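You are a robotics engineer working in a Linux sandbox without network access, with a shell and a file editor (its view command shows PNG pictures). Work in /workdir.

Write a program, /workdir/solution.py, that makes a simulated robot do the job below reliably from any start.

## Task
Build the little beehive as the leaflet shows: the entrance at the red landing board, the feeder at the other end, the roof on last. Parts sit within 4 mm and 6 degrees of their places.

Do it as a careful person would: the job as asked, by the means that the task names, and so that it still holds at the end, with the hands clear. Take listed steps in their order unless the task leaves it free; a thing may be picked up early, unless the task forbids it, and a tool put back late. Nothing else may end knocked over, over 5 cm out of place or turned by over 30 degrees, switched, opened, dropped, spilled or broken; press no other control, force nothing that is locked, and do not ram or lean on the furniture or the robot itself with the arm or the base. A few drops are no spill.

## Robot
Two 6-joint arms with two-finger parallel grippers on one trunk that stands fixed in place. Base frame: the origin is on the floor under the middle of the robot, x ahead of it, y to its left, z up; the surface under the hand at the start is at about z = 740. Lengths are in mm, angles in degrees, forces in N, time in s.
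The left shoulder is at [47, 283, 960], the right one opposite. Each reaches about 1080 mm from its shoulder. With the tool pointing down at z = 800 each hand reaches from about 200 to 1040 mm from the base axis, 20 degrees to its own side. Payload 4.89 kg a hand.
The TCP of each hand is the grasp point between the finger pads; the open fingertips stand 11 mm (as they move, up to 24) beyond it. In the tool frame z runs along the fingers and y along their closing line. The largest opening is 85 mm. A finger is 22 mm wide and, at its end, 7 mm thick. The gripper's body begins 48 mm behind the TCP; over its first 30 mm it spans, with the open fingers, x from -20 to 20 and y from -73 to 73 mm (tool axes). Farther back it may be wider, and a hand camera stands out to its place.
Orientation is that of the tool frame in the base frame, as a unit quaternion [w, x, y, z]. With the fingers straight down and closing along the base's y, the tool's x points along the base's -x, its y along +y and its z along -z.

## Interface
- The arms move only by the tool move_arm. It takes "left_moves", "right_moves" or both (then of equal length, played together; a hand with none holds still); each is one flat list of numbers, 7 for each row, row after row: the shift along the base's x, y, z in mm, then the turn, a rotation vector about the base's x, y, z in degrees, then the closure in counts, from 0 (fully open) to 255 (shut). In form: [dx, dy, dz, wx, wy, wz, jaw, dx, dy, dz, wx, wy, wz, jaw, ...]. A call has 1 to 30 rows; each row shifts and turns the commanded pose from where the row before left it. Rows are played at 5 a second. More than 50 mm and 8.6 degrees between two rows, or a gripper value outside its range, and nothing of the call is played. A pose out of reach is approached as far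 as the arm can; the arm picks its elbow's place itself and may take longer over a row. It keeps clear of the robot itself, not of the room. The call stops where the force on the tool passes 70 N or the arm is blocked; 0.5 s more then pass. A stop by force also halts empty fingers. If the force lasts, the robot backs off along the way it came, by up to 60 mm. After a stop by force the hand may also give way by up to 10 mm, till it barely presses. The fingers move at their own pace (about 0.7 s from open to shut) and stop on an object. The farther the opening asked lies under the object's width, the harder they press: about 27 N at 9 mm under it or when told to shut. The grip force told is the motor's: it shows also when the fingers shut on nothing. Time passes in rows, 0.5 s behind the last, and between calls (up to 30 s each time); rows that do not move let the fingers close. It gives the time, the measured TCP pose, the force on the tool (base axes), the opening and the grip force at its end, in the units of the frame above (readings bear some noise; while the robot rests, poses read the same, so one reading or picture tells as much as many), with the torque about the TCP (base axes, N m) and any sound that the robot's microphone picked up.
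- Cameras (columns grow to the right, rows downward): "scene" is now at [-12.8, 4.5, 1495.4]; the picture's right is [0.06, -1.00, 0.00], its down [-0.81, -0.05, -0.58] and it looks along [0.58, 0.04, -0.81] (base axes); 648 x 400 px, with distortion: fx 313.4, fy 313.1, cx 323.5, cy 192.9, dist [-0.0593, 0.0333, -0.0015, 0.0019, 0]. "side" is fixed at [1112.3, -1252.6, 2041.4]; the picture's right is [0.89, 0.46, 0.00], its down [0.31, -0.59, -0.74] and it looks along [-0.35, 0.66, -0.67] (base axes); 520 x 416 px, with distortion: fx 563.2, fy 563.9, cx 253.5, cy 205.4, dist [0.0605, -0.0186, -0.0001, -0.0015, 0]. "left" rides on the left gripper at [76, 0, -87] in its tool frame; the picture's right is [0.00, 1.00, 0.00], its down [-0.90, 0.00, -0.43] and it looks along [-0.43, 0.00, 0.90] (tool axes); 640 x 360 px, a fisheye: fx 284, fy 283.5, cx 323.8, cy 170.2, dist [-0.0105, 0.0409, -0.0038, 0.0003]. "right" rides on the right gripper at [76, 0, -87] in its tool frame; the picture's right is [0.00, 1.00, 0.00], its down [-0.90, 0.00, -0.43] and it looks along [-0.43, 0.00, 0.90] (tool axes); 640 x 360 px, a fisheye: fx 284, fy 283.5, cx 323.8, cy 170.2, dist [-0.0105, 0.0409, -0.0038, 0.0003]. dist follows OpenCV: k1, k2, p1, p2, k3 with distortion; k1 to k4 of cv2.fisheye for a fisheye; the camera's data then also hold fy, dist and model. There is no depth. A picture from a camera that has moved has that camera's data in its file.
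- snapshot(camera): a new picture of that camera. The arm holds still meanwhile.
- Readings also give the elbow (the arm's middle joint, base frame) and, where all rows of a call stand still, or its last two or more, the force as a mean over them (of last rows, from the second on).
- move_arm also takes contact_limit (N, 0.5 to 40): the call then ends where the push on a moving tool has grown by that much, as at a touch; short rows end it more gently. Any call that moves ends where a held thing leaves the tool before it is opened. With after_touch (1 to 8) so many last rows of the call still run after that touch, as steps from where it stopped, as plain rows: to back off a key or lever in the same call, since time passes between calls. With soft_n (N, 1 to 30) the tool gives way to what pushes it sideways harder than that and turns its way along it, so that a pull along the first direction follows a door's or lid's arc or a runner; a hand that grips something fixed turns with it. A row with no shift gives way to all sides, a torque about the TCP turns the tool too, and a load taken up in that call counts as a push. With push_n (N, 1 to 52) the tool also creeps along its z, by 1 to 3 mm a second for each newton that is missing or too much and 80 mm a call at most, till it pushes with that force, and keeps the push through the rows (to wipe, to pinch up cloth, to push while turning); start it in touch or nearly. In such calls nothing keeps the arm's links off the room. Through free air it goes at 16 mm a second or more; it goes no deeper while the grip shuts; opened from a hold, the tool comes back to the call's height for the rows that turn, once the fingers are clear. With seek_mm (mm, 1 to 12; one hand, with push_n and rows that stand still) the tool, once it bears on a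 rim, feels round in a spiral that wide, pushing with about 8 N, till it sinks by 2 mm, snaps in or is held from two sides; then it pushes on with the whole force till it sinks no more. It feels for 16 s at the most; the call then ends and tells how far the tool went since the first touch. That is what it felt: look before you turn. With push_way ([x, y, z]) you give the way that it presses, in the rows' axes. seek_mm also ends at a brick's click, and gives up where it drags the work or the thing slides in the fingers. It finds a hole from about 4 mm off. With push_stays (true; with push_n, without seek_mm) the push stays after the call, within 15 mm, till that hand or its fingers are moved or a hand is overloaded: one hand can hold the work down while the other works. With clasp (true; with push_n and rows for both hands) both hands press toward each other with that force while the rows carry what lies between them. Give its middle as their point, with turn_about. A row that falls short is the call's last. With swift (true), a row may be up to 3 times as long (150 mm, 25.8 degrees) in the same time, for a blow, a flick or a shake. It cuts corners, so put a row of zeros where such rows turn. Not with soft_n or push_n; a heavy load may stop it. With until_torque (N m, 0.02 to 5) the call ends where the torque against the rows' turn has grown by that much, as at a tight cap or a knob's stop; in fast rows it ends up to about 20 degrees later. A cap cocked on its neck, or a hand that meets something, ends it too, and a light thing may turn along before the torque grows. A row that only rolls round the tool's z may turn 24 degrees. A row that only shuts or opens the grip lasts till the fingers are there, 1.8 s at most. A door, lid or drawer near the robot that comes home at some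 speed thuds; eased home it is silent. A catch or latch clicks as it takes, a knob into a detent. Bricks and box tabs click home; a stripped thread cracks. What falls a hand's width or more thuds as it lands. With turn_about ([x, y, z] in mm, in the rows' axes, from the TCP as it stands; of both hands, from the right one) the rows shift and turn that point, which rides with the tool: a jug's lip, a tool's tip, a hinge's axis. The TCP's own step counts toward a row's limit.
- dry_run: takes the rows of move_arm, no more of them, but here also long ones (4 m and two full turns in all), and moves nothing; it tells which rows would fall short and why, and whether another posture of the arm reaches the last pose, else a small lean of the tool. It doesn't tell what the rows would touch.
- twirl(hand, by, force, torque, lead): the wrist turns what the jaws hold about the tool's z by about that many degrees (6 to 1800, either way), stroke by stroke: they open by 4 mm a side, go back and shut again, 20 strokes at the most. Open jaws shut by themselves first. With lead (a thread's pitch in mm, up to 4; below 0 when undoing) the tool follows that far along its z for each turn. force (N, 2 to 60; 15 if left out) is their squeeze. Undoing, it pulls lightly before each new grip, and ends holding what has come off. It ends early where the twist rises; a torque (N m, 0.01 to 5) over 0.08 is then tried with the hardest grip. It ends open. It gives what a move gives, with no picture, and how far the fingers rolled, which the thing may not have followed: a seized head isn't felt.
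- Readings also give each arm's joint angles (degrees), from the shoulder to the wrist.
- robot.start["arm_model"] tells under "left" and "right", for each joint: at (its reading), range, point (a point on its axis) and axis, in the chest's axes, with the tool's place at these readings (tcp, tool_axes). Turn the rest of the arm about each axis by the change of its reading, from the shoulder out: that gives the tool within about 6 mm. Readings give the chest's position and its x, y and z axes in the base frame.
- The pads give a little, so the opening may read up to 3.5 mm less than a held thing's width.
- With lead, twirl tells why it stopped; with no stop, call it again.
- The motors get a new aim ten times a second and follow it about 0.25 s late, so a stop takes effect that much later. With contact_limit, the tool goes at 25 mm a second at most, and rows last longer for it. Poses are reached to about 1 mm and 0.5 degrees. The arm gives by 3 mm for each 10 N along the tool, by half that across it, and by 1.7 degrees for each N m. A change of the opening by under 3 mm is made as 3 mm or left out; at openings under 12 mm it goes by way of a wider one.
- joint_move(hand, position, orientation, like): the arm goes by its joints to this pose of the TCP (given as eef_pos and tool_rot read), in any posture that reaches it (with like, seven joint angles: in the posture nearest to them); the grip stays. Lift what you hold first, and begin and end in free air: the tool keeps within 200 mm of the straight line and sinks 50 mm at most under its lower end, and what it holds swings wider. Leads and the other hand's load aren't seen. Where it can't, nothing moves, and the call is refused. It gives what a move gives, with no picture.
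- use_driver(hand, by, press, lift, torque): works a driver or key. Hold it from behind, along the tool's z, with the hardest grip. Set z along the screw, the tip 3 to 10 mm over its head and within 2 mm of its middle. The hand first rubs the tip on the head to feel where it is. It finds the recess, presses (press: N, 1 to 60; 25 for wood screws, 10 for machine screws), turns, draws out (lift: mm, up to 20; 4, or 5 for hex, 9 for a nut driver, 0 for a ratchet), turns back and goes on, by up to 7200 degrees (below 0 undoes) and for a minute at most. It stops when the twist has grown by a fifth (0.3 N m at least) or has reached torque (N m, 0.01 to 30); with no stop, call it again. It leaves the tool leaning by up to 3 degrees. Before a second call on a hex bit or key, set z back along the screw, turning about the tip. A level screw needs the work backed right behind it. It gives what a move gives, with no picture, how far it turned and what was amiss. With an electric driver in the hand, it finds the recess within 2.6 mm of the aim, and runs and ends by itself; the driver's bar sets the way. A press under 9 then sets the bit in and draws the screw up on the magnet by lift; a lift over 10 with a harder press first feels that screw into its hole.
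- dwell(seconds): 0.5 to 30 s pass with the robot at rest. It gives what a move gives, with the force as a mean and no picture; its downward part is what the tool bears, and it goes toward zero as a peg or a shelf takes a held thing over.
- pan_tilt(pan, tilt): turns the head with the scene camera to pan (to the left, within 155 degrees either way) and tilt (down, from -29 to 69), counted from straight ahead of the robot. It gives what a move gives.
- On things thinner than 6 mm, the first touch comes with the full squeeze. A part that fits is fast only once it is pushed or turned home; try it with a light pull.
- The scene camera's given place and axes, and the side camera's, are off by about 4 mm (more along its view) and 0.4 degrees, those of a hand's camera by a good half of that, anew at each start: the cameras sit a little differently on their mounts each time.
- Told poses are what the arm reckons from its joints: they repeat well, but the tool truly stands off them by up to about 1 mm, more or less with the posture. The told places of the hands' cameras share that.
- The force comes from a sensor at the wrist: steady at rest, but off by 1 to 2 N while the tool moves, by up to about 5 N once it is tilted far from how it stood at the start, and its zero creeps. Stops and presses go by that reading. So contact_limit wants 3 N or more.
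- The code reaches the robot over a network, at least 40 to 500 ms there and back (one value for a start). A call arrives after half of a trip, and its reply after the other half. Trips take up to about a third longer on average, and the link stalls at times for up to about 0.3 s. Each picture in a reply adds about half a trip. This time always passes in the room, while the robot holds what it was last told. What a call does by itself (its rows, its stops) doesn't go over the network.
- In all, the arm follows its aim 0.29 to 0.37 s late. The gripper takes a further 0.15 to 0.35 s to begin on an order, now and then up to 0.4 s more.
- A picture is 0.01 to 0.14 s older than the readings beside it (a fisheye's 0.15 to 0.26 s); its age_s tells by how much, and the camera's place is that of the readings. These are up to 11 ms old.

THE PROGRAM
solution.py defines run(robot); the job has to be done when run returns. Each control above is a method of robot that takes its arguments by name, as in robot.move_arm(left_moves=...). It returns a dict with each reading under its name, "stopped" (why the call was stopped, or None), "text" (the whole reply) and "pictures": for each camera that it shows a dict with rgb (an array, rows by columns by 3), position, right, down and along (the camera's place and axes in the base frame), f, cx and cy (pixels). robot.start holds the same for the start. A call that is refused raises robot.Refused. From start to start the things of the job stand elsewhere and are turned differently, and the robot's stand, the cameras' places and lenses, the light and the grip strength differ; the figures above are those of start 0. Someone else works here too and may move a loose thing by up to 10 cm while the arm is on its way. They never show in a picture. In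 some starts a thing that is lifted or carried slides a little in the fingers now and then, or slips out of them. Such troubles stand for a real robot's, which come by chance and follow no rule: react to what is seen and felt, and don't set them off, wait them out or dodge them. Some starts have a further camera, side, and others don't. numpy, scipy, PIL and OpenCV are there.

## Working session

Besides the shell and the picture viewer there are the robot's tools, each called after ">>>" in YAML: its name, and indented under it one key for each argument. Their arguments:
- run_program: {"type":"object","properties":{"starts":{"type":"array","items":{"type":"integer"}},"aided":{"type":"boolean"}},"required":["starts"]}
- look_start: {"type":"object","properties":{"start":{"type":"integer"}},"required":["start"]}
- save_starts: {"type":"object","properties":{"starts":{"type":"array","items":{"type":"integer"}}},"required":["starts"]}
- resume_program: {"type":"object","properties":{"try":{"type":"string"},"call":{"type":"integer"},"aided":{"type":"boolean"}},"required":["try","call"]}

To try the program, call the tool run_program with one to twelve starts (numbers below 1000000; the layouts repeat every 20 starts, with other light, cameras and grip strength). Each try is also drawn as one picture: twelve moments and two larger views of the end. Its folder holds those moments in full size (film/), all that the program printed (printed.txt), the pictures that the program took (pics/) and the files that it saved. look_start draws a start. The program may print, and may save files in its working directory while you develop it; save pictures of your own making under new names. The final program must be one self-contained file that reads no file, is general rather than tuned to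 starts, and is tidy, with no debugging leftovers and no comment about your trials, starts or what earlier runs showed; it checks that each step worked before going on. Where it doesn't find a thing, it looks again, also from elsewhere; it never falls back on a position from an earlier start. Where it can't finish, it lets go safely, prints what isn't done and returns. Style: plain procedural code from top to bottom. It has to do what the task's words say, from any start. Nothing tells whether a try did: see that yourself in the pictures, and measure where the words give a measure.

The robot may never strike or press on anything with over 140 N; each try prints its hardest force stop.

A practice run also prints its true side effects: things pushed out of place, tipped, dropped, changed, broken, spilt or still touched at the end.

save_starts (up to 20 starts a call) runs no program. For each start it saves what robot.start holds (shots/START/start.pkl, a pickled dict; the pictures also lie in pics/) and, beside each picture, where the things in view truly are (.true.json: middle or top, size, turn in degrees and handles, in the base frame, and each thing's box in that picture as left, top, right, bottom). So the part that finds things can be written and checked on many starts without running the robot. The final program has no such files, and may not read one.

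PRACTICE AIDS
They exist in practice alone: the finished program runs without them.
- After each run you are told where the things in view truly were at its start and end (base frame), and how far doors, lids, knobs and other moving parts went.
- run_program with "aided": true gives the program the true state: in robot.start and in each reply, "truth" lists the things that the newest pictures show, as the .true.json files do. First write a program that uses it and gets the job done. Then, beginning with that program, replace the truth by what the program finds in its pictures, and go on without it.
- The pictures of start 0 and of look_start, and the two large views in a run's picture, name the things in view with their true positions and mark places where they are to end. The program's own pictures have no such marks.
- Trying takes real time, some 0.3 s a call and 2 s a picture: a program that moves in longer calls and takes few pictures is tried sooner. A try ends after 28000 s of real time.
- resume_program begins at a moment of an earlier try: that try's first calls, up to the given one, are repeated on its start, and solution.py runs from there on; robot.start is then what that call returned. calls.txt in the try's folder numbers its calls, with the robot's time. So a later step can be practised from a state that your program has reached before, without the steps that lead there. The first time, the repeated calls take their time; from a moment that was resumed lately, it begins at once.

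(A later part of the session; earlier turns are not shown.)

```bash
cd /workdir && cat src/50_find.py src/55_identify.py src/60_motion.py
```

```text
# ---------------------------------------------------------------- finding things by colour

COLOURS = {  # ranges of hue, saturation and value; further ranges are for glare and for shade
    "red": [((-20, 14), (0.52, 2), (0.12, 2))],
    "wood": [((21, 42), (0.28, 0.76), (0.3, 2)), ((21, 62), (0.08, 0.5), (0.9, 2)), ((30, 42), (0.45, 0.76), (0.14, 2))],
    "yellow": [((38.5, 62), (0.55, 2), (0.3, 2)), ((44, 64), (0.33, 2), (0.88, 2)), ((37, 62), (0.74, 2), (0.14, 2))],
    "green": [((95, 165), (0.39, 2), (0.08, 2)), ((106, 165), (0.28, 2), (0.08, 2))],
    "blue": [((180, 230), (0.24, 2), (0.12, 2))],
    "grey": [((-90, 400), (-1, 0.3), (0.3, 2))],
    "white": [((-90, 400), (-1, 0.22), (0.3, 2))],
}
FLOOR_COLOUR = vec(0.71, 0.52, 0.32)
CELL = 2.5  # the pitch of the search grid


def colour_mask(view, colour):
    """For each pixel, from 0 to 1, how well it has this colour."""
    if colour not in view:
        hsv = cv2.cvtColor(view["rgb"] * np.float32(GAINS[view["camera"]]), cv2.COLOR_RGB2HSV)
        hsv[..., 0] = (hsv[..., 0] + 60) % 360 - 60
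        within = [np.minimum(hsv - r[:, 0], r[:, 1] - hsv) / np.float32([4, 0.08, 0.1]) for r in np.float32(COLOURS[colour])]
        view[colour] = np.clip(0.5 + np.min(within, 3).max(0), 0, 1)
    return view[colour]


def clear_mask(view):
    """1 for the pixels that show the room, 0 for the lens's border and the hand's own fingers."""
    if "clear" not in view:
        rows, columns = np.indices(view["rgb"].shape[:2])
        view["clear"] = in_picture(view, np.stack([columns, rows], -1), 1).astype(np.float32)
        if view["tool"] is not None:
            for limits in finger_boxes(view["opening"]) + HAND_BODY[:1]:
                pixels = project(view, apply(view["tool"], box_edges(np.array([limits]) + vec(-2, 2))[:, :3]))
                cv2.fillConvexPoly(view["clear"], cv2.convexHull(pixels.astype(np.int32)), 0)
    return view["clear"]


def balance_colours(views, floor):
    """Sets the gains of the views' camera so that the floor board has its own colour and is not darker."""
    points, colours = apply(floor["pose"], outline(160, 80, 0)[:, :3]), []
    for view in views:
        pixels = project(view, points)[None]
        colours.extend(sample(view["rgb"], pixels)[sample(clear_mask(view), pixels) > 0.9])
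    if colours:
        gains = FLOOR_COLOUR / np.maximum(np.median(colours, 0), 0.05)
        GAINS[views[0]["camera"]] = gains / min(1, gains.mean())


def level_maps(views, colour, xs, ys, z):
    """Three maps of a level grid, as means over the views: the colour's share, and the edges' doubled direction."""
    grid = np.stack(np.broadcast_arrays(xs[:, None], ys, z), -1)
    total, count = np.zeros((3,) + grid.shape[:2], np.float32), 0.7
    for view in views:
        pixels = project(view, grid)
        clear = cv2.erode(sample(clear_mask(view), pixels), None)
        lab = sample(view["lab"], pixels)
        dx, dy = (cv2.Sobel(lab, -1, *order, scale=0.25) for order in ((0, 1), (1, 0)))
        xx, yy, xy = (np.einsum("ijk,ijk->ij", a, b) for a, b in ((dx, dx), (dy, dy), (dx, dy)))
        weight = clear / (xx + yy + 8.0 ** 2)
        total += clear * sample(colour_mask(view, colour), pixels), weight * (yy - xx), weight * -2 * xy
        count = count + clear
    return total / count


def top_template(model, rest):
    """Points on the upper faces of a model in this resting pose, and samples of its upper edges."""
    size, up, rng = np.abs(model["boxes"]).max() * 1.5, rest[2, :3], np.random.default_rng(1)
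    points = np.c_[rng.uniform(-size, size, (20000, 2)), np.full(20000, 500.0)]
    points[:, 2] -= first_hit(model["boxes"], apply(inv(rest), points), -up)
    lowest = points[:, 2].max() - 30
    edges = model["edges"][np.isinf(first_hit(model["boxes"] + vec(-0.5, 0.5), model["edges"][:, :3] + 2 * up, up))]
    edges = np.c_[apply(rest, edges[:, :3]), edges[:, 3:] @ rest[:3, :3].T]
    edges = edges[(edges[:, 2] > lowest) & (np.abs(edges[:, 5]) < 0.7)]
    return points[points[:, 2] > lowest][:40], rng.permutation(edges)[:80]


def proposals(views, model, colour, rest, area, count):
    """The poses within the area, turned about z from the resting pose, that best suit the colour and the outline."""
    inner, edges = top_template(model, rest)
    points = np.vstack([inner, edges[:, :3]])
    radius = np.hypot(points[:, 0], points[:, 1]).max()
    border = int(radius / CELL) + 2
    xs, ys = (np.arange(low - border * CELL, high + border * CELL, CELL) for low, high in area[:2])
    levels, level = np.unique(np.round((points[:, 2] - points[:, 2].max()) / 6), return_inverse=True)
    maps = np.stack([level_maps(views, colour, xs, ys, area[2] + points[level == i, 2].mean()) for i in range(len(levels))], 1)
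    stride, margin = (1, 7) if radius < 100 else (2, 21)
    likely = cv2.dilate((maps[0].max(0) > 0.45).astype(np.uint8), np.ones((margin, margin)))
    i, j = border + stride * np.array(np.nonzero(likely[border:-border:stride, border:-border:stride]))
    shares, cosines, sines = maps.reshape(3, -1)
    yaws = np.arange(0, 360, min(10, 220 / radius))
    scores = np.zeros((len(yaws), len(i)))
    for row, yaw in zip(scores, yaws):
        cells = np.rint(apply(turn(z=yaw), points)[:, :2] / CELL).astype(int)
        cells = (level * len(xs) + cells[:, 0]) * len(ys) + cells[:, 1]
        share = shares[(i * len(ys) + j)[:, None] + cells[:len(inner)]].mean(1)
        cells = (i * len(ys) + j)[share > 0.3, None] + cells[len(inner):]
        doubled = 2 * (np.arctan2(edges[:, 4], edges[:, 3]) + np.radians(yaw))
        row[share > 0.3] = share[share > 0.3] * (cosines[cells] @ np.cos(doubled) + sines[cells] @ np.sin(doubled)) / len(edges)
    best, found = scores.max(0), []
    while len(found) < count and len(best) and best.max() > 0.04:
        k = best.argmax()
        place = shift(xs[i[k]], ys[j[k]], area[2]) @ turn(z=yaws[scores[:, k].argmax()])
        found.append((best[k], place @ rest))
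        local = apply(inv(place), np.c_[xs[i], ys[j], 0 * i])
        best[(np.abs(local[:, :2]) < np.abs(points[:, :2]).max(0) + 12).all(1)] = 0
    return found


def centre_of(model):
    return (model["boxes"][:, :, 0].min(0) + model["boxes"][:, :, 1].max(0)) / 2


def middle_of(thing):
    return apply(thing["pose"], centre_of(thing["model"]))


def corners_of(boxes):
    return np.vstack([boxes[:, (0, 1, 2), (i, j, k)] for i in (0, 1) for j in (0, 1) for k in (0, 1)])


def lying(kind, attitude):
    """The pose in which a part with this attitude just touches the table, its middle over the origin."""
    corners = apply(attitude, corners_of(MODELS[kind]["boxes"]))
    x, y, _ = apply(attitude, centre_of(MODELS[kind]))
    return shift(-x, -y, -corners[:, 2].min()) @ attitude


def colour_share(thing, colour, views, others):
    """How much of what the views show of the thing's faces has its colour."""
    boxes, rng = thing["model"]["boxes"], np.random.default_rng(1)
    if thing["kind"] in ("frame", "roof"):
        boxes = boxes[:1]
    chosen = rng.choice(boxes, 150, p=np.ptp(boxes, axis=2).prod(1) / np.ptp(boxes, axis=2).prod(1).sum())
    inside = rng.uniform(chosen[:, :, 0], chosen[:, :, 1])
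    if thing["kind"] == "roof":
        inside[:, 2] = boxes[0, 2, 1] - 1
    total, count = 0.0, 5.0
    for view in views:
        points = apply(pose_in(view, thing), inside)
        pixels = project(view, points)[None]
        shown = sample(clear_mask(view), pixels)[0] > 0.9
        shown[shown] = ~hidden(view, points[shown], [t for t in others if t is not thing and t["kind"] != "table"])
        total, count = total + sample(colour_mask(view, colour), pixels)[0, shown].sum(), count + shown.sum()
    return total / count


def level_spread(kind, shifts, height, lean, yaw):
    return shifts, shifts, height, lean, lean, 0.01 if kind == "cork" else yaw


def measure(thing, views, spread, others):
    """Fits a thing that stands on the bench; the spread is along and about level axes. Gives its support."""
    pivot = inv(thing["pose"]) @ shift(*middle_of(thing)) @ turn(z=yaw_of(thing["pose"]))
    support = fit(thing, views, spread, others, pivot)
    share = colour_share(thing, KINDS[thing["kind"]][1], views, others)
    thing["match"] = support.mean() * min(1.0, share / 0.6) * min(1.0, len(support) / 20)
    return support


def nearest_views(views, point, count):
    """The views that show this point from closest by."""
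    def remoteness(view):
        shown = sample(clear_mask(view), project(view, point)[None, None])[0, 0]
        return np.linalg.norm(eye_of(view)[:3, 3] - point) + 500 * (1 - shown)
    return sorted(views, key=remoteness)[:count]


def evidence_for(detail, pose, views, others):
    """How much more edge the views show of this detail of a part than chance would give."""
    return (fit(make_thing(detail, pose), views, (0.5, 0.5, 0.5, 0, 0, 0), others, search=False) - 0.27).sum()


def weakest_support(thing, views, others):
    """The support of the thing's edges along whichever of its three axes has the least."""
    totals, counts = np.zeros(3), np.full(3, 3.0)
    for seen in gather(views, thing, others, 4):
        totals += np.bincount(seen["axis"], pull(seen, np.zeros(len(seen["axis"])), 0.8)[1], 3)
        counts += np.bincount(seen["axis"], minlength=3)
    return (totals / counts).min()


def about_middle(rotation):
    """The pose that turns a post or a wall about its middle."""
    return shift(z=WALL_HEIGHT / 2) @ rotation @ shift(z=-WALL_HEIGHT / 2)


def end_wall_at(pose, views, others, fallen):
    """The end wall at this pose, told by the entrance's rails and notch, which also show its way round. The plain
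    wall looks the same upside down; if it has toppled, its foot is taken to be the rim that is nearer to its rack."""
    poses = [pose @ about_middle(turn(y=over)) @ turn(z=yaw) for over in ((0, 180) if fallen else (0,)) for yaw in (0, 180)]
    rails = [evidence_for("rails", pose, views, others) for pose in poses]
    notch = [evidence_for("notch", pose, views, others) if lean_of(pose) > 45 else 0 for pose in poses]
    if max(rails) > 25 or max(notch) > 0:
        return make_thing("entrance wall", poses[np.argmax(np.add(rails, notch))])
    racks = [other["pose"] @ shift(z=-20) for other in others if other.get("holds") == "plain wall"]
    return make_thing("plain wall", min(poses, key=lambda pose: sum(distance(pose, rack) for rack in racks) + pose[2, 3]))


def identify(kind, pose, views, others, fallen=False):
    """The part at about this pose, turned as the views show it: a post by its grooves and its ends, an end wall by
    its sides. A part that has fallen may lean any way."""
    spread = level_spread(kind, 2, 3, 5, 4) if fallen or kind == "slide" else level_spread(kind, 2, 1.5, 0.3, 3)
    is_end_wall, turns = kind in ("plain wall", "entrance wall"), [turn()]
    if kind == "post":
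        turns = [turn(z=yaw) for yaw in (0, 90, 180, 270)]
    if is_end_wall and fallen:
        turns = [about_middle(turn(y=angle)) for angle in (0, 90)]
    variants = [make_thing(kind, pose @ rotation) for rotation in turns]
    thing = max(variants, key=lambda variant: (measure(variant, views, spread, others) - 0.27).sum())
    if kind == "post" and fallen:  # a wooden rim looks much like a post, but its edges all run one way
        thing["match"] *= min(1.0, weakest_support(thing, views, others) / 0.15)
        thing["match"] *= min(1.0, colour_share(thing, "wood", views, others) / 0.85)
    if kind == "post" and lean_of(thing["pose"]) > 45:
        thing["pose"] = max(thing["pose"], thing["pose"] @ about_middle(turn(*(180 * unit(vec(1, 1, 0))))),
                            key=lambda pose: evidence_for("post's ends", pose, views, others))
    if is_end_wall:
        thing.update(end_wall_at(thing["pose"], views, others, fallen))
    return thing


def overlaps(thing, others, fallen):
    """True if the thing would lie deep in another. One that has fallen may have pushed loose things aside."""
    def tolerance(kind):
        return 12 if kind in ("leaflet", "table") else 9 if fallen and kind in KINDS else 4

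    return any(separation(thing["pose"], thing["model"]["boxes"], other["pose"], other["model"]["boxes"], np.zeros(3))
               < -tolerance(other["kind"]) for other in others if not other["hand"] and "rack" not in other["kind"])


def rests_of(kind, fallen):
    """The poses in which a part may stand or lie, and after a fall also lean, on the table or on something low."""
    rests = [shift(z=height) for height in KINDS[kind][2]]
    if fallen or kind == "slide":
        rests += [shift(z=height) @ lying(kind, turn(*tilt))
                  for tilt in TILTS.get(kind, ()) for height in ((0, 11, 22, 33) if fallen else (0,))]
    return rests


def find(kind, views, area, others, count=1, fallen=False):
    """Up to so many parts of a kind in the area that are none of the other things."""
    sought = "plain wall" if kind == "entrance wall" else kind
    candidates = []
    for rest in rests_of(sought, fallen):
        poses = [pose for _, pose in proposals(views, MODELS[sought], KINDS[kind][1], rest, area, count + 6)]
        for pose in [pose for pose in poses if not overlaps(make_thing(sought, pose), others, fallen)][:count + 1]:
            nearest = nearest_views(views, apply(pose, centre_of(MODELS[kind])), 5)
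            candidates.append(identify(sought, pose, nearest, others, fallen))
    found = []
    for thing in sorted(candidates, key=lambda thing: -thing["match"]):
        if thing["kind"] == kind and thing["match"] > 0.25 and not overlaps(thing, list(others) + found, fallen):
            found.append(thing)
    return found[:count]


def find_leaflet(views, area, others):
    """The leaflet, which leans back from the robot, as a list of one or none."""
    found = []
    for _, pose in proposals(views, MODELS["leaflet's foot"], "white", shift(z=3) @ turn(x=-30), area, 5):
        leaflet = make_thing("leaflet", upright(pose) @ turn(z=180 * (pose[:2, 1] @ pose[:2, 3] < 0)) @ turn(x=-30))
        support = fit(leaflet, views, (8, 3, 2, 1, 0.1, 1), others).mean()
        found.append(dict(leaflet, match=support * colour_share(leaflet, "white", views, others)))
    return [leaflet for leaflet in sorted(found, key=lambda leaflet: -leaflet["match"])[:1] if leaflet["match"] > 0.15]


def racks_of(parts, table):
    """The racks, as boxes around the parts that stand in them."""
    return [dict(make_thing("rack", upright(part["pose"])), model=shape([], plain=KINDS[part["kind"]][3]), holds=part["kind"])
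            for part in parts if KINDS[part["kind"]][3] and abs(part["pose"][2, 3] - table - KINDS[part["kind"]][2][0]) < 4]


def find_post_rack(posts, views, others):
    """The rack of the posts, with the slide's holder at one end, as a list of one or none."""
    racks = [make_thing("post rack", upright(post["pose"]) @ shift(-x)) for post in posts[:1] for x in POST_SLOTS]
    for rack in racks:
        rack["match"] = fit(rack, nearest_views(views, rack["pose"][:3, 3], 5), (1, 1, 0.5, 0.01, 0.01, 1), others).mean()
    return sorted(racks, key=lambda rack: -rack["match"])[:1]


# ---------------------------------------------------------------- moving the arms

HANDS = ("left", "right")
DOWN = turn(y=180)  # fingers down, the camera toward the robot
WIDEST = 85.3
STATE = {}  # the robot, its last reading, the openings last asked for, the hive and the hand at work
THINGS = []  # all that is known to be on the bench or in a hand


def call(name, **arguments):
    """Uses a control of the robot. Gives the reason if it was stopped or refused."""
    try:
        STATE["reading"] = getattr(STATE["robot"], name)(**arguments)
    except STATE["robot"].Refused as refusal:
        return str(refusal) or "refused"
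    return STATE["reading"]["stopped"]


def tool_pose(hand):
    w, x, y, z = STATE["reading"][hand + "_tool_rot"]
    pose = shift(*STATE["reading"][hand + "_eef_pos"])
    pose[:3, :3] = Rotation.from_quat([x, y, z, w]).as_matrix()
    return pose


def felt(hand):
    return vec(*STATE["reading"][hand + "_wrist_force"])


def grip_width(hand):
    return STATE["reading"][hand + "_grip_width"]


def arm_posture(hand, joints):
    """The tool's pose, and the joints' points and axes, at these joint angles."""
    model, chest = STATE["robot"].start["arm_model"][hand], STATE["chest"]
    pose, points, axes = chest, [], []
    for angle, at, point, axis in zip(joints, model["at"], np.array(model["point"]), np.array(model["axis"])):
        points.append(apply(pose, point))
        axes.append(pose[:3, :3] @ axis)
        pose = pose @ shift(*point) @ turn(*(axis * (angle - at))) @ shift(*-point)
    tool = shift(*model["tcp"])
    tool[:3, :3] = Rotation.from_matrix(np.transpose(model["tool_axes"])).as_matrix()
    return pose @ tool, np.array(points), np.array(axes)


def joints_for(hand, goal):
    """The joint angles that give this tool pose in the arm's usual posture, or None."""
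    model = STATE["robot"].start["arm_model"][hand]
    joints = vec(*model["at"])
    for _ in range(25):
        tool, points, axes = arm_posture(hand, joints)
        miss = np.r_[goal[:3, 3] - tool[:3, 3], 300 * (goal[:3, 2] - tool[:3, 2])]
        if np.linalg.norm(miss) < 0.3:
            about = axes[-1] @ np.cross(tool[:3, 0], goal[:3, 0])
            joints[-1] = wrap(joints[-1] + np.degrees(np.arctan2(about, tool[:3, 0] @ goal[:3, 0])))
            return joints
        slopes = np.c_[np.cross(axes, tool[:3, 3] - points), 300 * np.cross(axes, tool[:3, 2])][:-1]
        step = np.degrees(np.linalg.solve(slopes @ slopes.T + 25 * np.eye(len(slopes)), slopes @ miss))
        joints[:-1] += step / max(1, np.abs(step).max() / 20)
    return None


def can_reach(hand, goal):
    joints = joints_for(hand, goal)
    if joints is None:
        return False
    low, high = np.transpose(STATE["robot"].start["arm_model"][hand]["range"])
    return bool((((joints > low + 1.5) & (joints < high - 1.5)) | (low == high)).all())


def route(hand, start, goal, step=40.0):
    """Poses along a straight line, eased at both ends. Large turns go the way that the wrist's range allows."""
    way, spin = goal[:3, 3] - start[:3, 3], step_of(goal @ inv(start))[3:]
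    parts = np.linspace(0, 1, 41)
    turns = [turn(*(spin * part)) @ start for part in parts]
    first, last = (joints_for(hand, pose) if np.linalg.norm(spin) > 10 else None for pose in (start, goal))
    if first is not None and last is not None:
        turns = [arm_posture(hand, first + (last - first) * part)[0] for part in parts]
    turns = Rotation.from_matrix([pose[:3, :3] for pose in [start] + turns[1:-1] + [goal]])
    angle = np.degrees((turns[1:] * turns[:-1].inv()).magnitude()).max() * (len(parts) - 1)
    count = int(np.ceil(max(np.linalg.norm(way) / step, angle / 7.5, 1e-6)))
    pace = np.r_[0.5, np.ones(count), 0.4] if count > 1 else np.ones(1)
    along = np.minimum(np.cumsum(pace) / pace.sum(), 1)
    poses = [shift(*(start[:3, 3] + way * part)) for part in along]
    for pose, axes in zip(poses, Slerp(parts, turns)(along).as_matrix()):
        pose[:3, :3] = axes
    return poses


def rows_through(hand, poses):
    """The argument of move_arm or dry_run that takes the tool from where it is through these poses."""
    jaw = np.clip(round(255 * (1 - STATE["opening"][hand] / WIDEST)), 0, 255)
    rows = [np.r_[after[:3, 3] - before[:3, 3], step_of(after @ inv(before))[3:], jaw]
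            for before, after in zip([tool_pose(hand)] + poses, poses)]
    return {hand + "_moves": np.ravel(rows).tolist()}


def play(hand, poses, opening=None, **options):
    """Moves the tool through these poses, one for each row. Gives the reason if it didn't get there."""
    if opening is not None:
        STATE["opening"][hand] = opening
    for first in range(0, len(poses), 30):
        stretch = poses[first:first + 30]
        stopped = call("move_arm", **rows_through(hand, stretch), **options)
        if stopped or distance(tool_pose(hand), stretch[-1]) > 4:
            return stopped or "fell short"
    return None


def move(hand, goals, step=40.0, rest=0, opening=None, **options):
    """Moves straight from goal to goal, then rests for so many rows."""
    poses = [tool_pose(hand)]
    for goal in goals:
        if np.abs(step_of(inv(poses[-1]) @ goal)).max() > 0.01:
            poses += route(hand, poses[-1], goal, step)
    return play(hand, poses[1:] + poses[-1:] * rest, opening, **options)


def set_jaws(hand, opening):
    move(hand, [], rest=4, opening=opening)


def held_by(hand):
    return next((thing for thing in THINGS if thing["hand"] == hand), None)


def clearance(pose, boxes, things, sweep=(0, 0, 0), enough=30.0):
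    """The least gap between boxes at a pose, moving by the sweep, and the things that stand on the bench."""
    sweep, least = vec(*sweep), enough
    radius = np.linalg.norm(np.abs(boxes).max((0, 2))) + np.linalg.norm(sweep) / 2
    for thing in things:
        others = thing["model"]["boxes"]
        if not thing["hand"] and depth_outside(others, apply(inv(thing["pose"]), [pose[:3, 3] + sweep / 2]))[0] < radius + least:
            least = min(least, separation(pose, boxes, thing["pose"], others, sweep))
    return least


def room_around(hand, pose, sweep=(0, 0, 0)):
    """The least gap between the bench's things and the hand with its load."""
    gap, load = clearance(pose, hand_boxes(grip_width(hand)), THINGS, sweep), held_by(hand)
    return min(gap, clearance(pose @ load["pose"], load["model"]["boxes"], THINGS, sweep)) if load else gap


def at_height(pose, z):
    return shift(z=z - pose[2, 3]) @ pose


def cruising_height(hand, start, goal):
    """The height at which the hand and its load clear all that is known between these poses."""
    across = route(hand, start, goal, 25)
    for height in max(start[2, 3], goal[2, 3]) + np.arange(0, 300, 20):
        if all(room_around(hand, at_height(pose, height)) > 20 for pose in across):
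            break
    return height


def shoulder_at(hand, pose):
    """The housing of the arm's shoulder with the tool at this pose, as a list of one or none."""
    joints = joints_for(hand, pose)
    if joints is None:
        return []
    inner, outer = arm_posture(hand, joints)[1][:2]
    return [make_thing("shoulder", shift(*outer) @ turn(z=np.degrees(np.arctan2(*(outer - inner)[1::-1]))))]


def way_out(hand, pose):
    """The stops from this pose to one from which the hand's load can rise past the arm's own shoulder."""
    load, outer = held_by(hand), pose
    while load and clearance(outer @ load["pose"], load["model"]["boxes"], shoulder_at(hand, outer), (0, 0, 250)) < 30:
        outer = shift(20) @ outer
    if outer is pose:
        return [pose]
    height = cruising_height(hand, pose, outer)
    return [pose, at_height(pose, height), at_height(outer, height)]


def within_reach(hand, pose):
    """The pose, drawn toward the shoulder if the arm doesn't reach that far."""
    shoulder = apply(STATE["chest"], STATE["robot"].start["arm_model"][hand]["point"][0])
    inward = unit((shoulder - pose[:3, 3]) * vec(1, 1, 0))
    drawn = [shift(*(inward * way)) @ pose for way in range(0, 200, 20)]
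    return next((nearer for nearer in drawn if can_reach(hand, nearer)), pose)


def travel(hand, goal, opening=None, rest=3):
    """Goes up, across and down to the goal, clear of all that is known."""
    first, last = way_out(hand, tool_pose(hand)), way_out(hand, goal)[::-1]
    height = cruising_height(hand, first[-1], last[0])
    across = [within_reach(hand, at_height(pose, height)) for pose in (first[-1], last[0])]
    return move(hand, first + across + last, 45, rest, opening)


def with_room(pose, boxes):
    """The pose, raised as far as these boxes on it need to have room."""
    for up in range(0, 300, 15):
        if clearance(shift(z=up) @ pose, boxes, THINGS, (0, 0, 200)) > 4:
            break
    return shift(z=up) @ pose


def way_is_clear(hand, start, end):
    """Asks the robot whether the hand gets to the start and on to the end without meeting a limit or the robot itself."""
    poses, height = [tool_pose(hand)], max(start[2, 3], end[2, 3]) + 150
    for goal in (at_height(poses[0], height), at_height(start, height), start,
                 at_height(start, height), at_height(end, height), end):
        poses += route(hand, poses[-1], goal)[::-8][::-1]
    return "fall short" not in STATE["robot"].dry_run(**rows_through(hand, poses[1:]))["text"]


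def look(hand):
    """A view from the camera of a hand at rest."""
    picture = STATE["robot"].snapshot(camera=hand)["pictures"][hand]
    return make_view(hand, picture, STATE["reading"][hand + "_eef_pos"], grip_width(hand))


def begin(robot):
    start = robot.start
    chest = shift(*start["chest position"]) if "chest position" in start else shift(z=960)
    STATE.update(robot=robot, reading=start, chest=chest, working=None, opening={hand: WIDEST for hand in HANDS})
    THINGS.clear()
    for camera in MOUNT:
        MOUNT[camera], GAINS[camera] = np.eye(4), np.ones(3)
```

```bash
cd /workdir && cat src/70_plan.py src/75_survey.py
```

```text
# ---------------------------------------------------------------- choosing the hand, the part and the grip

LUG_SEAT = WALL_HEIGHT - NOTCH_DEPTH
STEPS = ([("post", shift(i * HALF_LENGTH, j * HALF_WIDTH) @ turn(z=90 * k)) for k, (i, j) in enumerate(CORNERS)]
         + [("side wall", shift(y=s * HALF_WIDTH)) for s in (-1, 1)]
         + [("plain wall", shift(-HALF_LENGTH) @ turn(z=90)), ("entrance wall", shift(HALF_LENGTH) @ turn(z=90)),
            ("slide", shift(HALF_LENGTH + 7.5) @ turn(z=90)), ("feeder", shift(NOTCHES[0], 0, LUG_SEAT - 85) @ turn(z=90))]
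         + [("frame", shift(NOTCHES[k], 0, LUG_SEAT - 83) @ turn(z=90)) for k in (5, 1, 2, 3, 4)]
         + [("crown board", shift(z=WALL_HEIGHT)), ("cork", shift(z=WALL_HEIGHT - 0.5)), ("roof", shift(z=WALL_HEIGHT - 6.5))])

# For each kind: the height over its seat at which it begins to engage, and the turns that leave it the same.
FITS = {"post": (16, (0,)), "side wall": (110, (0, 180)), "plain wall": (110, (0, 180)), "entrance wall": (110, (0,)),
        "slide": (32, (0,)), "feeder": (NOTCH_DEPTH, (0, 180)), "frame": (NOTCH_DEPTH, (0, 180)),
        "crown board": (9, (0, 180)), "cork": (12.5, (0, 90, 180, 270)), "roof": (30, (0, 180))}
RELEASE = 4.5  # how much wider than a part the fingers open to let it go


def make_grip(point, depth, width, play, yaw, tilt=0.0, drop=0.0, cost=0.0, slack=np.inf):
    """A hold on a part: the pads meet it over this depth round the point, and come in with play on each side of its
    width. With drop, the part is let go that far over its seat, because the fingers have no room lower down. A part
    that slides in the fingers by more than the slack is taken anew. The hand comes from so far back."""
    pads = shift(*point) @ turn(z=yaw) @ turn(y=tilt) @ DOWN
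    pose = pads @ shift(z=depth / 2 - tip_reach(width))
    return {"pads": pads, "pose": pose, "approach": pose, "swing": [], "depth": depth, "width": width,
            "opening": width + 2 * play, "drop": drop, "cost": cost, "slack": slack, "back": max(45, depth + 17)}


def grips_of(kind):
    if kind == "post":
        return ([make_grip((0, 0, WALL_HEIGHT - depth / 2), depth, 28, 7, yaw, cost=cost)
                 for depth, cost in ((40, 0), (28, 2)) for yaw in (0, 90, 180, 270)]
                + [make_grip((0, 0, 92), 10, 28, 5, yaw, side * tilt, cost=8 + tilt / 30)
                   for yaw in (0, 90, 180, 270) for tilt in (30, 45, 60) for side in (-1, 1)])
    if kind == "slide":
        return [make_grip((0, -16.5, 38.5), 15, 14, 3.5, 90, -tilt, cost=tilt / 20) for tilt in (11, 14, 17, 20)]
    if kind == "feeder":
        return [make_grip((0, s * 10.5, 94 - depth / 2), depth, 3, 2.8, yaw, cost=cost)
                for depth, cost in ((32, 0), (24, 2)) for s in (-1, 1) for yaw in (0, 180)]
    if kind == "frame":
        return [make_grip((0, 0, 92 - depth / 2), depth, 16, 3, yaw, drop=drop, cost=drop)
                for depth, drop in ((18, 0), (10.5, 5.5)) for yaw in (0, 180)]
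    if kind == "crown board":
        return [make_grip((s * 52, 0, 17), 14 - abs(tilt) / 3, 14, 7, yaw, tilt, cost=abs(tilt) / 5)
                for s in (-1, 1) for yaw in (90, 270) for tilt in (0, -15, 15)]
    if kind == "cork":
        return [make_grip((0, 0, 17), 11, 38, 6, yaw, tilt, cost=abs(tilt) / 10)
                for yaw in range(0, 360, 30) for tilt in (0, 20)]
    if kind == "roof":
        return [make_grip((0, 0, 49), 19 - abs(tilt) / 3, 20, 7, yaw, tilt, cost=abs(tilt) / 5)
                for yaw in (0, 180) for tilt in (0, -15, 15)]
    return [make_grip((0, 0, WALL_HEIGHT - depth / 2), depth, 10, 6, yaw, cost=cost, slack=depth - 14)
            for depth, cost in ((42, 0), (32, 2), (24, 4)) for yaw in (0, 180)]


def edge_grips():
    """Holds on the slide's side edges, from behind: for a slide that lies where its tab can't be gripped."""
    return [make_grip((0, 0, height), 13, 50, 3.5, yaw, side * lean, drop, cost=lean / 30 + drop / 10)
            for height, drop in ((33, 3), (24, 9)) for yaw, side in ((90, 1), (270, -1))
            for lean in (0, 15, 30, 45, 57, 70)]


def slanted(grip, boxes, slant, side):
    """This hold on a wall that lies flat: the hand comes at a slant and reaches under the rim with one finger.
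    As it rises along the swing, the wall turns about its far rim into line with the fingers."""
    angle, width, rim = np.radians(slant), grip["width"], grip["pads"] @ shift(z=-grip["depth"] / 2)
    length = apply(inv(rim), corners_of(boxes))[:, 2].max()
    reach = (grip["depth"] - width * np.tan(angle)) * np.cos(angle)  # of the fingertips beyond the rim
    gap = (width + reach * np.sin(angle)) / np.cos(angle)
    approach = shift(y=-side * width / 2) @ turn(x=side * slant) @ shift(0, side * gap / 2, reach - tip_reach(gap))
    swing = [rim @ shift(0, side * (length * np.sin(a) + up), length * (1 - np.cos(a))) @ approach
             for a, up in ((0.35 * angle, 0), (0.7 * angle, 0), (angle, 0), (angle, 12))]
    return dict(grip, approach=rim @ approach, swing=swing, opening=gap + 7, cost=grip["cost"] + slant / 10)


def rough_grips(kind):
    """Holds that don't suit the part's seat, but do for setting it down elsewhere."""
    if kind == "post":
        return [make_grip(vec(0, 0, height) + apply(turn(z=yaw) @ turn(y=side * tilt), (0, 0, up)), 10, 28, 3.5, yaw,
                          side * tilt, cost=up / 2 + abs(height - 55) / 20)
                for height in (25, 55, 85) for up in (0, 7) for yaw in (0, 90, 180, 270)
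                for tilt in (55, 90, 125) for side in (-1, 1)]
    boxes, grips = MODELS[kind]["boxes"], []
    for angle in range(0, 360, 45):
        sideways, _, outward = turn(y=angle)[:3, :3].T
        for along in (0,) if angle % 90 else (-44, 0, 44):
            rim = vec(0, 0, WALL_HEIGHT / 2) + np.round(outward) * vec(boxes[:, 0].max(), 0, WALL_HEIGHT / 2) + along * sideways
            if depth_outside(boxes, rim[None] - 2 * outward)[0] < 0:
                grips += [make_grip(rim - 16 * outward, 32, 10, 5, yaw, tilt, cost=abs(along) / 30)
                          for yaw, tilt in ((0, angle), (180, -angle))]
    grips += [slanted(grip, boxes, slant, side) for grip in grips for slant in (35, 45, 55) for side in (-1, 1)]
    if kind == "side wall":  # by a tooth, with the fingers in the notches beside it
        grips += [make_grip((x, 0, WALL_HEIGHT + 7), 22, 18.3, 1.7, yaw, side * tilt, cost=abs(x) / 30)
                  for x in (-36, 0, 36) for yaw in (90, 270) for tilt in (30, 45, 60, 70) for side in (-1, 1)]
    return [grip for grip in grips
            if separation(grip["approach"], hand_boxes(grip["opening"]), np.eye(4), boxes, np.zeros(3)) > 1]


def stopovers(kind):
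    """Where a post or a wall may be set down to be gripped anew, the best first: each a base, its seats and their
    entry height. A post is laid on the floor board; a wall is stood in its rack on any rim."""
    if kind == "post":
        return [(STATE["hive"], [lying(kind, turn(y=tilt) @ turn(z=yaw)) for tilt in (-90, 90) for yaw in (0, 90, 180, 270)], 4)]
    racks = [rack for rack in loose_parts("rack") if rack["holds"] == kind and "wall" in kind]
    return [(rack, [shift(x) @ lying(kind, turn(z=yaw) @ turn(y=angle)) for angle in angles for yaw in (0, 180)
                    for x in ((-84, 84) if kind == "side wall" and angle % 180 else (0,))], 24)
            for angles in ((0,), (90, 270), (180,)) for rack in racks]


def loose_parts(kind):
    return [thing for thing in THINGS if thing["kind"] == kind and not thing["hand"]]


def all_but(part):
    return [thing for thing in THINGS if thing is not part]


def side_of(hand):
    return 1 if hand == "left" else -1


def free_hands():
    return [hand for hand in HANDS if not held_by(hand)]


def awkwardness(pose, opening, back, obstacles):
    """The cost of bringing the hand to this pose: infinite without room, else growing with narrowness and wrist turn."""
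    if lean_of(pose) < 105:
        return np.inf
    boxes, up = hand_boxes(opening), (0, 0, 200)
    gap = min(clearance(start, boxes, obstacles, sweep)
              for start, sweep in ((pose, -back * pose[:3, 2]), (pose, up), (pose @ shift(z=-back), up)))
    return 12 / (gap + 1) + np.linalg.norm(step_of(pose @ inv(DOWN))[3:]) / 180 if gap > 0.3 else np.inf


def crossing(hand, pose):
    """The cost of having the hand's wrist on the other arm's side."""
    return max(0, -side_of(hand) * apply(pose, (0, 0, -250))[1] / 150) ** 2


def choose(parts, grips, base, seats, obstacles, burden=None):
    """The easiest way to bring one of the parts to one of the seats on the base: hand, part, grip and seat, or None.
    That hand becomes the working one. The burden is a further cost for each hand."""
    options = []
    for grip in grips:
        ends = [shift(z=grip["drop"]) @ base["pose"] @ seat @ grip["pose"] for seat in seats]
        end_costs = [awkwardness(end, grip["width"] + RELEASE, grip["back"], obstacles) for end in ends]
        for part in parts:
            start = part["pose"] @ grip["approach"]
            cost = grip["cost"] + awkwardness(start, grip["opening"], grip["back"], all_but(part))
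            for hand in free_hands():
                bother = (burden[hand] if burden else hand != STATE["working"]) + 10 * part.get("missed by", []).count(hand)
                options += [(cost + end_cost + bother + crossing(hand, start) + crossing(hand, end),
                             (hand, part, grip, seat), (start, end)) for seat, end, end_cost in zip(seats, ends, end_costs)]
    for cost, option, poses in sorted(options, key=lambda entry: entry[0]):
        hand = option[0]
        if cost < np.inf and all(can_reach(hand, shift(z=up) @ pose) for pose in poses for up in (0, 150)):
            if take_over(hand) and way_is_clear(hand, *poses):
                return option
    return None


# ---------------------------------------------------------------- surveying the bench

def table_height():
    return STATE["hive"]["pose"][2, 3] - FLOOR_HEIGHT


def over_hive(x, y, z):
    return shift(*(STATE["hive"]["pose"][:3, 3] + vec(x, y, z)))


def park(hand):
    """Moves the hand aside, by its joints if the straight way fails. True if it got there."""
    goal = shift(430, side_of(hand) * 600, table_height() + 340) @ DOWN
    if travel(hand, goal, rest=0):
        call("joint_move", hand=hand, position=goal[:3, 3].tolist(), orientation=[0, 0, 1, 0],
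             like=list(STATE["robot"].start["arm_model"][hand]["at"]))
    return distance(tool_pose(hand), goal) < 50


def take_over(hand):
    """Makes this hand the working one. False if the other can't move aside."""
    if STATE["working"] in (hand, None) or park(STATE["working"]):
        STATE["working"] = hand
    return STATE["working"] == hand


def looks_from(hand, poses):
    views = []
    for pose in poses if take_over(hand) else []:
        while room_around(hand, pose) < 15:
            pose = shift(z=20) @ pose
        if can_reach(hand, pose) and not travel(hand, pose, None if held_by(hand) else WIDEST):
            views.append(look(hand))
    return views


def find_floor(views, area, model):
    """The floor board, with what stands on it, found by its red landing board."""
    found = []
    for _, pose in proposals(views, MODELS["landing board"], "red", shift(z=FLOOR_HEIGHT), area, 2):
        for yaw in (0, 180):
            hive = dict(make_thing("floor", pose @ turn(z=yaw) @ shift(-153.1)), model=model)
            found.append((fit(hive, views, (6, 6, 0.1, 0.01, 0.01, 3)).mean(), hive))
    support, hive = max(found, key=lambda entry: entry[0], default=(0, None))
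    return hive if support > 0.2 else None


def first_sight():
    """Finds the floor board with the head's camera, turning the head if need be."""
    picture = STATE["robot"].start["pictures"]["scene"]
    for pan, tilt in ((0, 55), (25, 50), (-25, 50), (0, 40), (0, 68)):
        hive = find_floor([make_view("scene", picture)], ((150, 1000), (-600, 600), 740), MODELS["floor"])
        if hive:
            return hive
        call("pan_tilt", pan=pan, tilt=tilt)
        picture = STATE["robot"].snapshot(camera="scene")["pictures"]["scene"]
    return None


def bench_poses(hand, turned=0):
    places = ((-110, 340), (70, 340), (70, 100), (-110, 100))
    return [over_hive(x, side_of(hand) * y, 310) @ turn(z=turned * side_of(hand)) @ DOWN for x, y in places]


def bench_area():
    x, y = STATE["hive"]["pose"][:2, 3]
    return (x - 260, x + 330), (y - 580, y + 580), table_height()


def survey_with(hand):
    """Views of the hand's half of the bench. Its camera is calibrated on the floor board."""
    hive, side = STATE["hive"], side_of(hand)
    for _ in range(3):
        views = looks_from(hand, bench_poses(hand))
        close = looks_from(hand, [over_hive(0, 0, 170) @ turn(z=side * yaw) @ turn(y=tilt) @ DOWN
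                                  for yaw, tilt in ((90, 0), (90, 25), (0, 20), (-90, 25), (-90, 0))])
        MOUNT[hand] = np.eye(4)
        fit(hive, views + close, (8, 8, 3, 0.01, 0.01, 1.5))
        calibrate(views + close, [hive])
        hive.update({"pose": upright(hive["pose"]), "measured by": hand})
        if all(fit(dict(hive), [view], (0.5, 0.5, 0.5, 0, 0, 0.2)).mean() > 0.3 for view in close):
            break
        hive.update(find_floor(close[-2:], bench_area(), hive["model"]) or {})
    balance_colours(views + close, hive)
    return views + close[1::2]


def survey():
    """Finds the leaflet, the parts and their racks."""
    for hand in HANDS:
        move(hand, [at_height(tool_pose(hand), max(tool_pose(hand)[2, 3], STATE["hive"]["pose"][2, 3] + 310))])
        park(hand)
    views = survey_with("right") + survey_with("left")
    THINGS.append(make_thing("table", shift(z=table_height())))
    THINGS.extend(find_leaflet(views, bench_area(), THINGS))
    for kind, (count, *_) in KINDS.items():
        parts = find(kind, views, bench_area(), THINGS, count)
        THINGS.extend(parts + racks_of(parts, table_height()))
    THINGS.extend(find_post_rack(loose_parts("post"), views, THINGS))


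def looks_around(hand, part):
    """Close views of a part from four sides."""
    middle = shift(*middle_of(part))
    return looks_from(hand, [middle @ turn(z=yaw) @ turn(y=-20) @ DOWN @ shift(z=-140) for yaw in (135, 45, -45, -135)])


def confirmed(part, views):
    """Looks closely at a part. True, and the part is known from then on, if it is what it seemed to be."""
    middle, kind = middle_of(part), part["kind"]
    hand = max(free_hands(), key=lambda hand: side_of(hand) * middle[1] + 100 * (hand == STATE["working"]))
    THINGS.append(part)
    close = looks_around(hand, part)
    THINGS.pop()
    part = identify(kind, part["pose"], close + nearest_views(views, middle, 1), THINGS, fallen=True)
    if part["kind"] != kind or part["match"] < (0.38 if KINDS[kind][1] == "wood" else 0.25):
        return False
    THINGS.append(dict(part, strayed=True))
    return True


def search_for(kind, last_seen=None):
    """Looks for one more part of a kind, first near where it was last seen, then all over the bench."""
    def found_in(area):
        return any(confirmed(part, views) for part in find(kind, views, area, THINGS, 4, fallen=True))

    hands, views = sorted(free_hands(), key=lambda hand: hand != STATE["working"]), []
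    if last_seen is not None:
        x, y = last_seen[:2, 3]
        above = at_height(shift(max(x, STATE["hive"]["pose"][0, 3] - 110), y), table_height() + 320)
        views += looks_from(hands[0], [above @ turn(z=yaw) @ DOWN for yaw in (70, 0, -70)])
        if found_in(((x - 200, x + 200), (y - 200, y + 200), table_height())):
            return True
    for turned in (0, 60):
        for hand in hands:
            views += looks_from(hand, bench_poses(hand, turned))
        if found_in(bench_area()):
            return True
    return False


def best_fit(thing, poses, views, spread, pivot=np.eye(4)):
    """The support and the pose of the best among the fits that begin at these poses."""
    trials = [dict(thing, pose=pose) for pose in poses]
    supports = [fit(trial, views, spread, all_but(thing), pivot).mean() for trial in trials]
    return max(supports), trials[np.argmax(supports)]["pose"]


def adjust(base, views):
    """Corrects the pose of the hive or of a rack. False if the views show that it isn't about there."""
    support, pose = best_fit(base, [base["pose"]], views, (1.2, 1.2, 0.1, 0.01, 0.01, 0.3))
    far_support, far_pose = best_fit(base, [base["pose"]], views, (6, 6, 0.1, 0.01, 0.01, 2))
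    if far_support > support + 0.08:
        support, pose = far_support, far_pose
    if support > 0.28:
        base["pose"] = pose
    return support > 0.28 or support == 0


def measure_hive(hand):
    """Each arm reckons its poses a little differently, so the hand measures the hive for itself."""
    hive = STATE["hive"]
    for height in max(hive["model"]["boxes"][:, 2].max() + 90, 170), 320, 320:
        views = looks_from(hand, [over_hive(0, 0, height) @ turn(z=yaw) @ DOWN for yaw in (90, -90)])
        if adjust(hive, views):
            fit(hive, views, (0.5, 0.5, 0.7, 0.01, 0.01, 0.2), THINGS, search=False)
            break
        hive.update(find_floor(views, bench_area(), hive["model"]) or {})
    hive["measured by"] = hand
```

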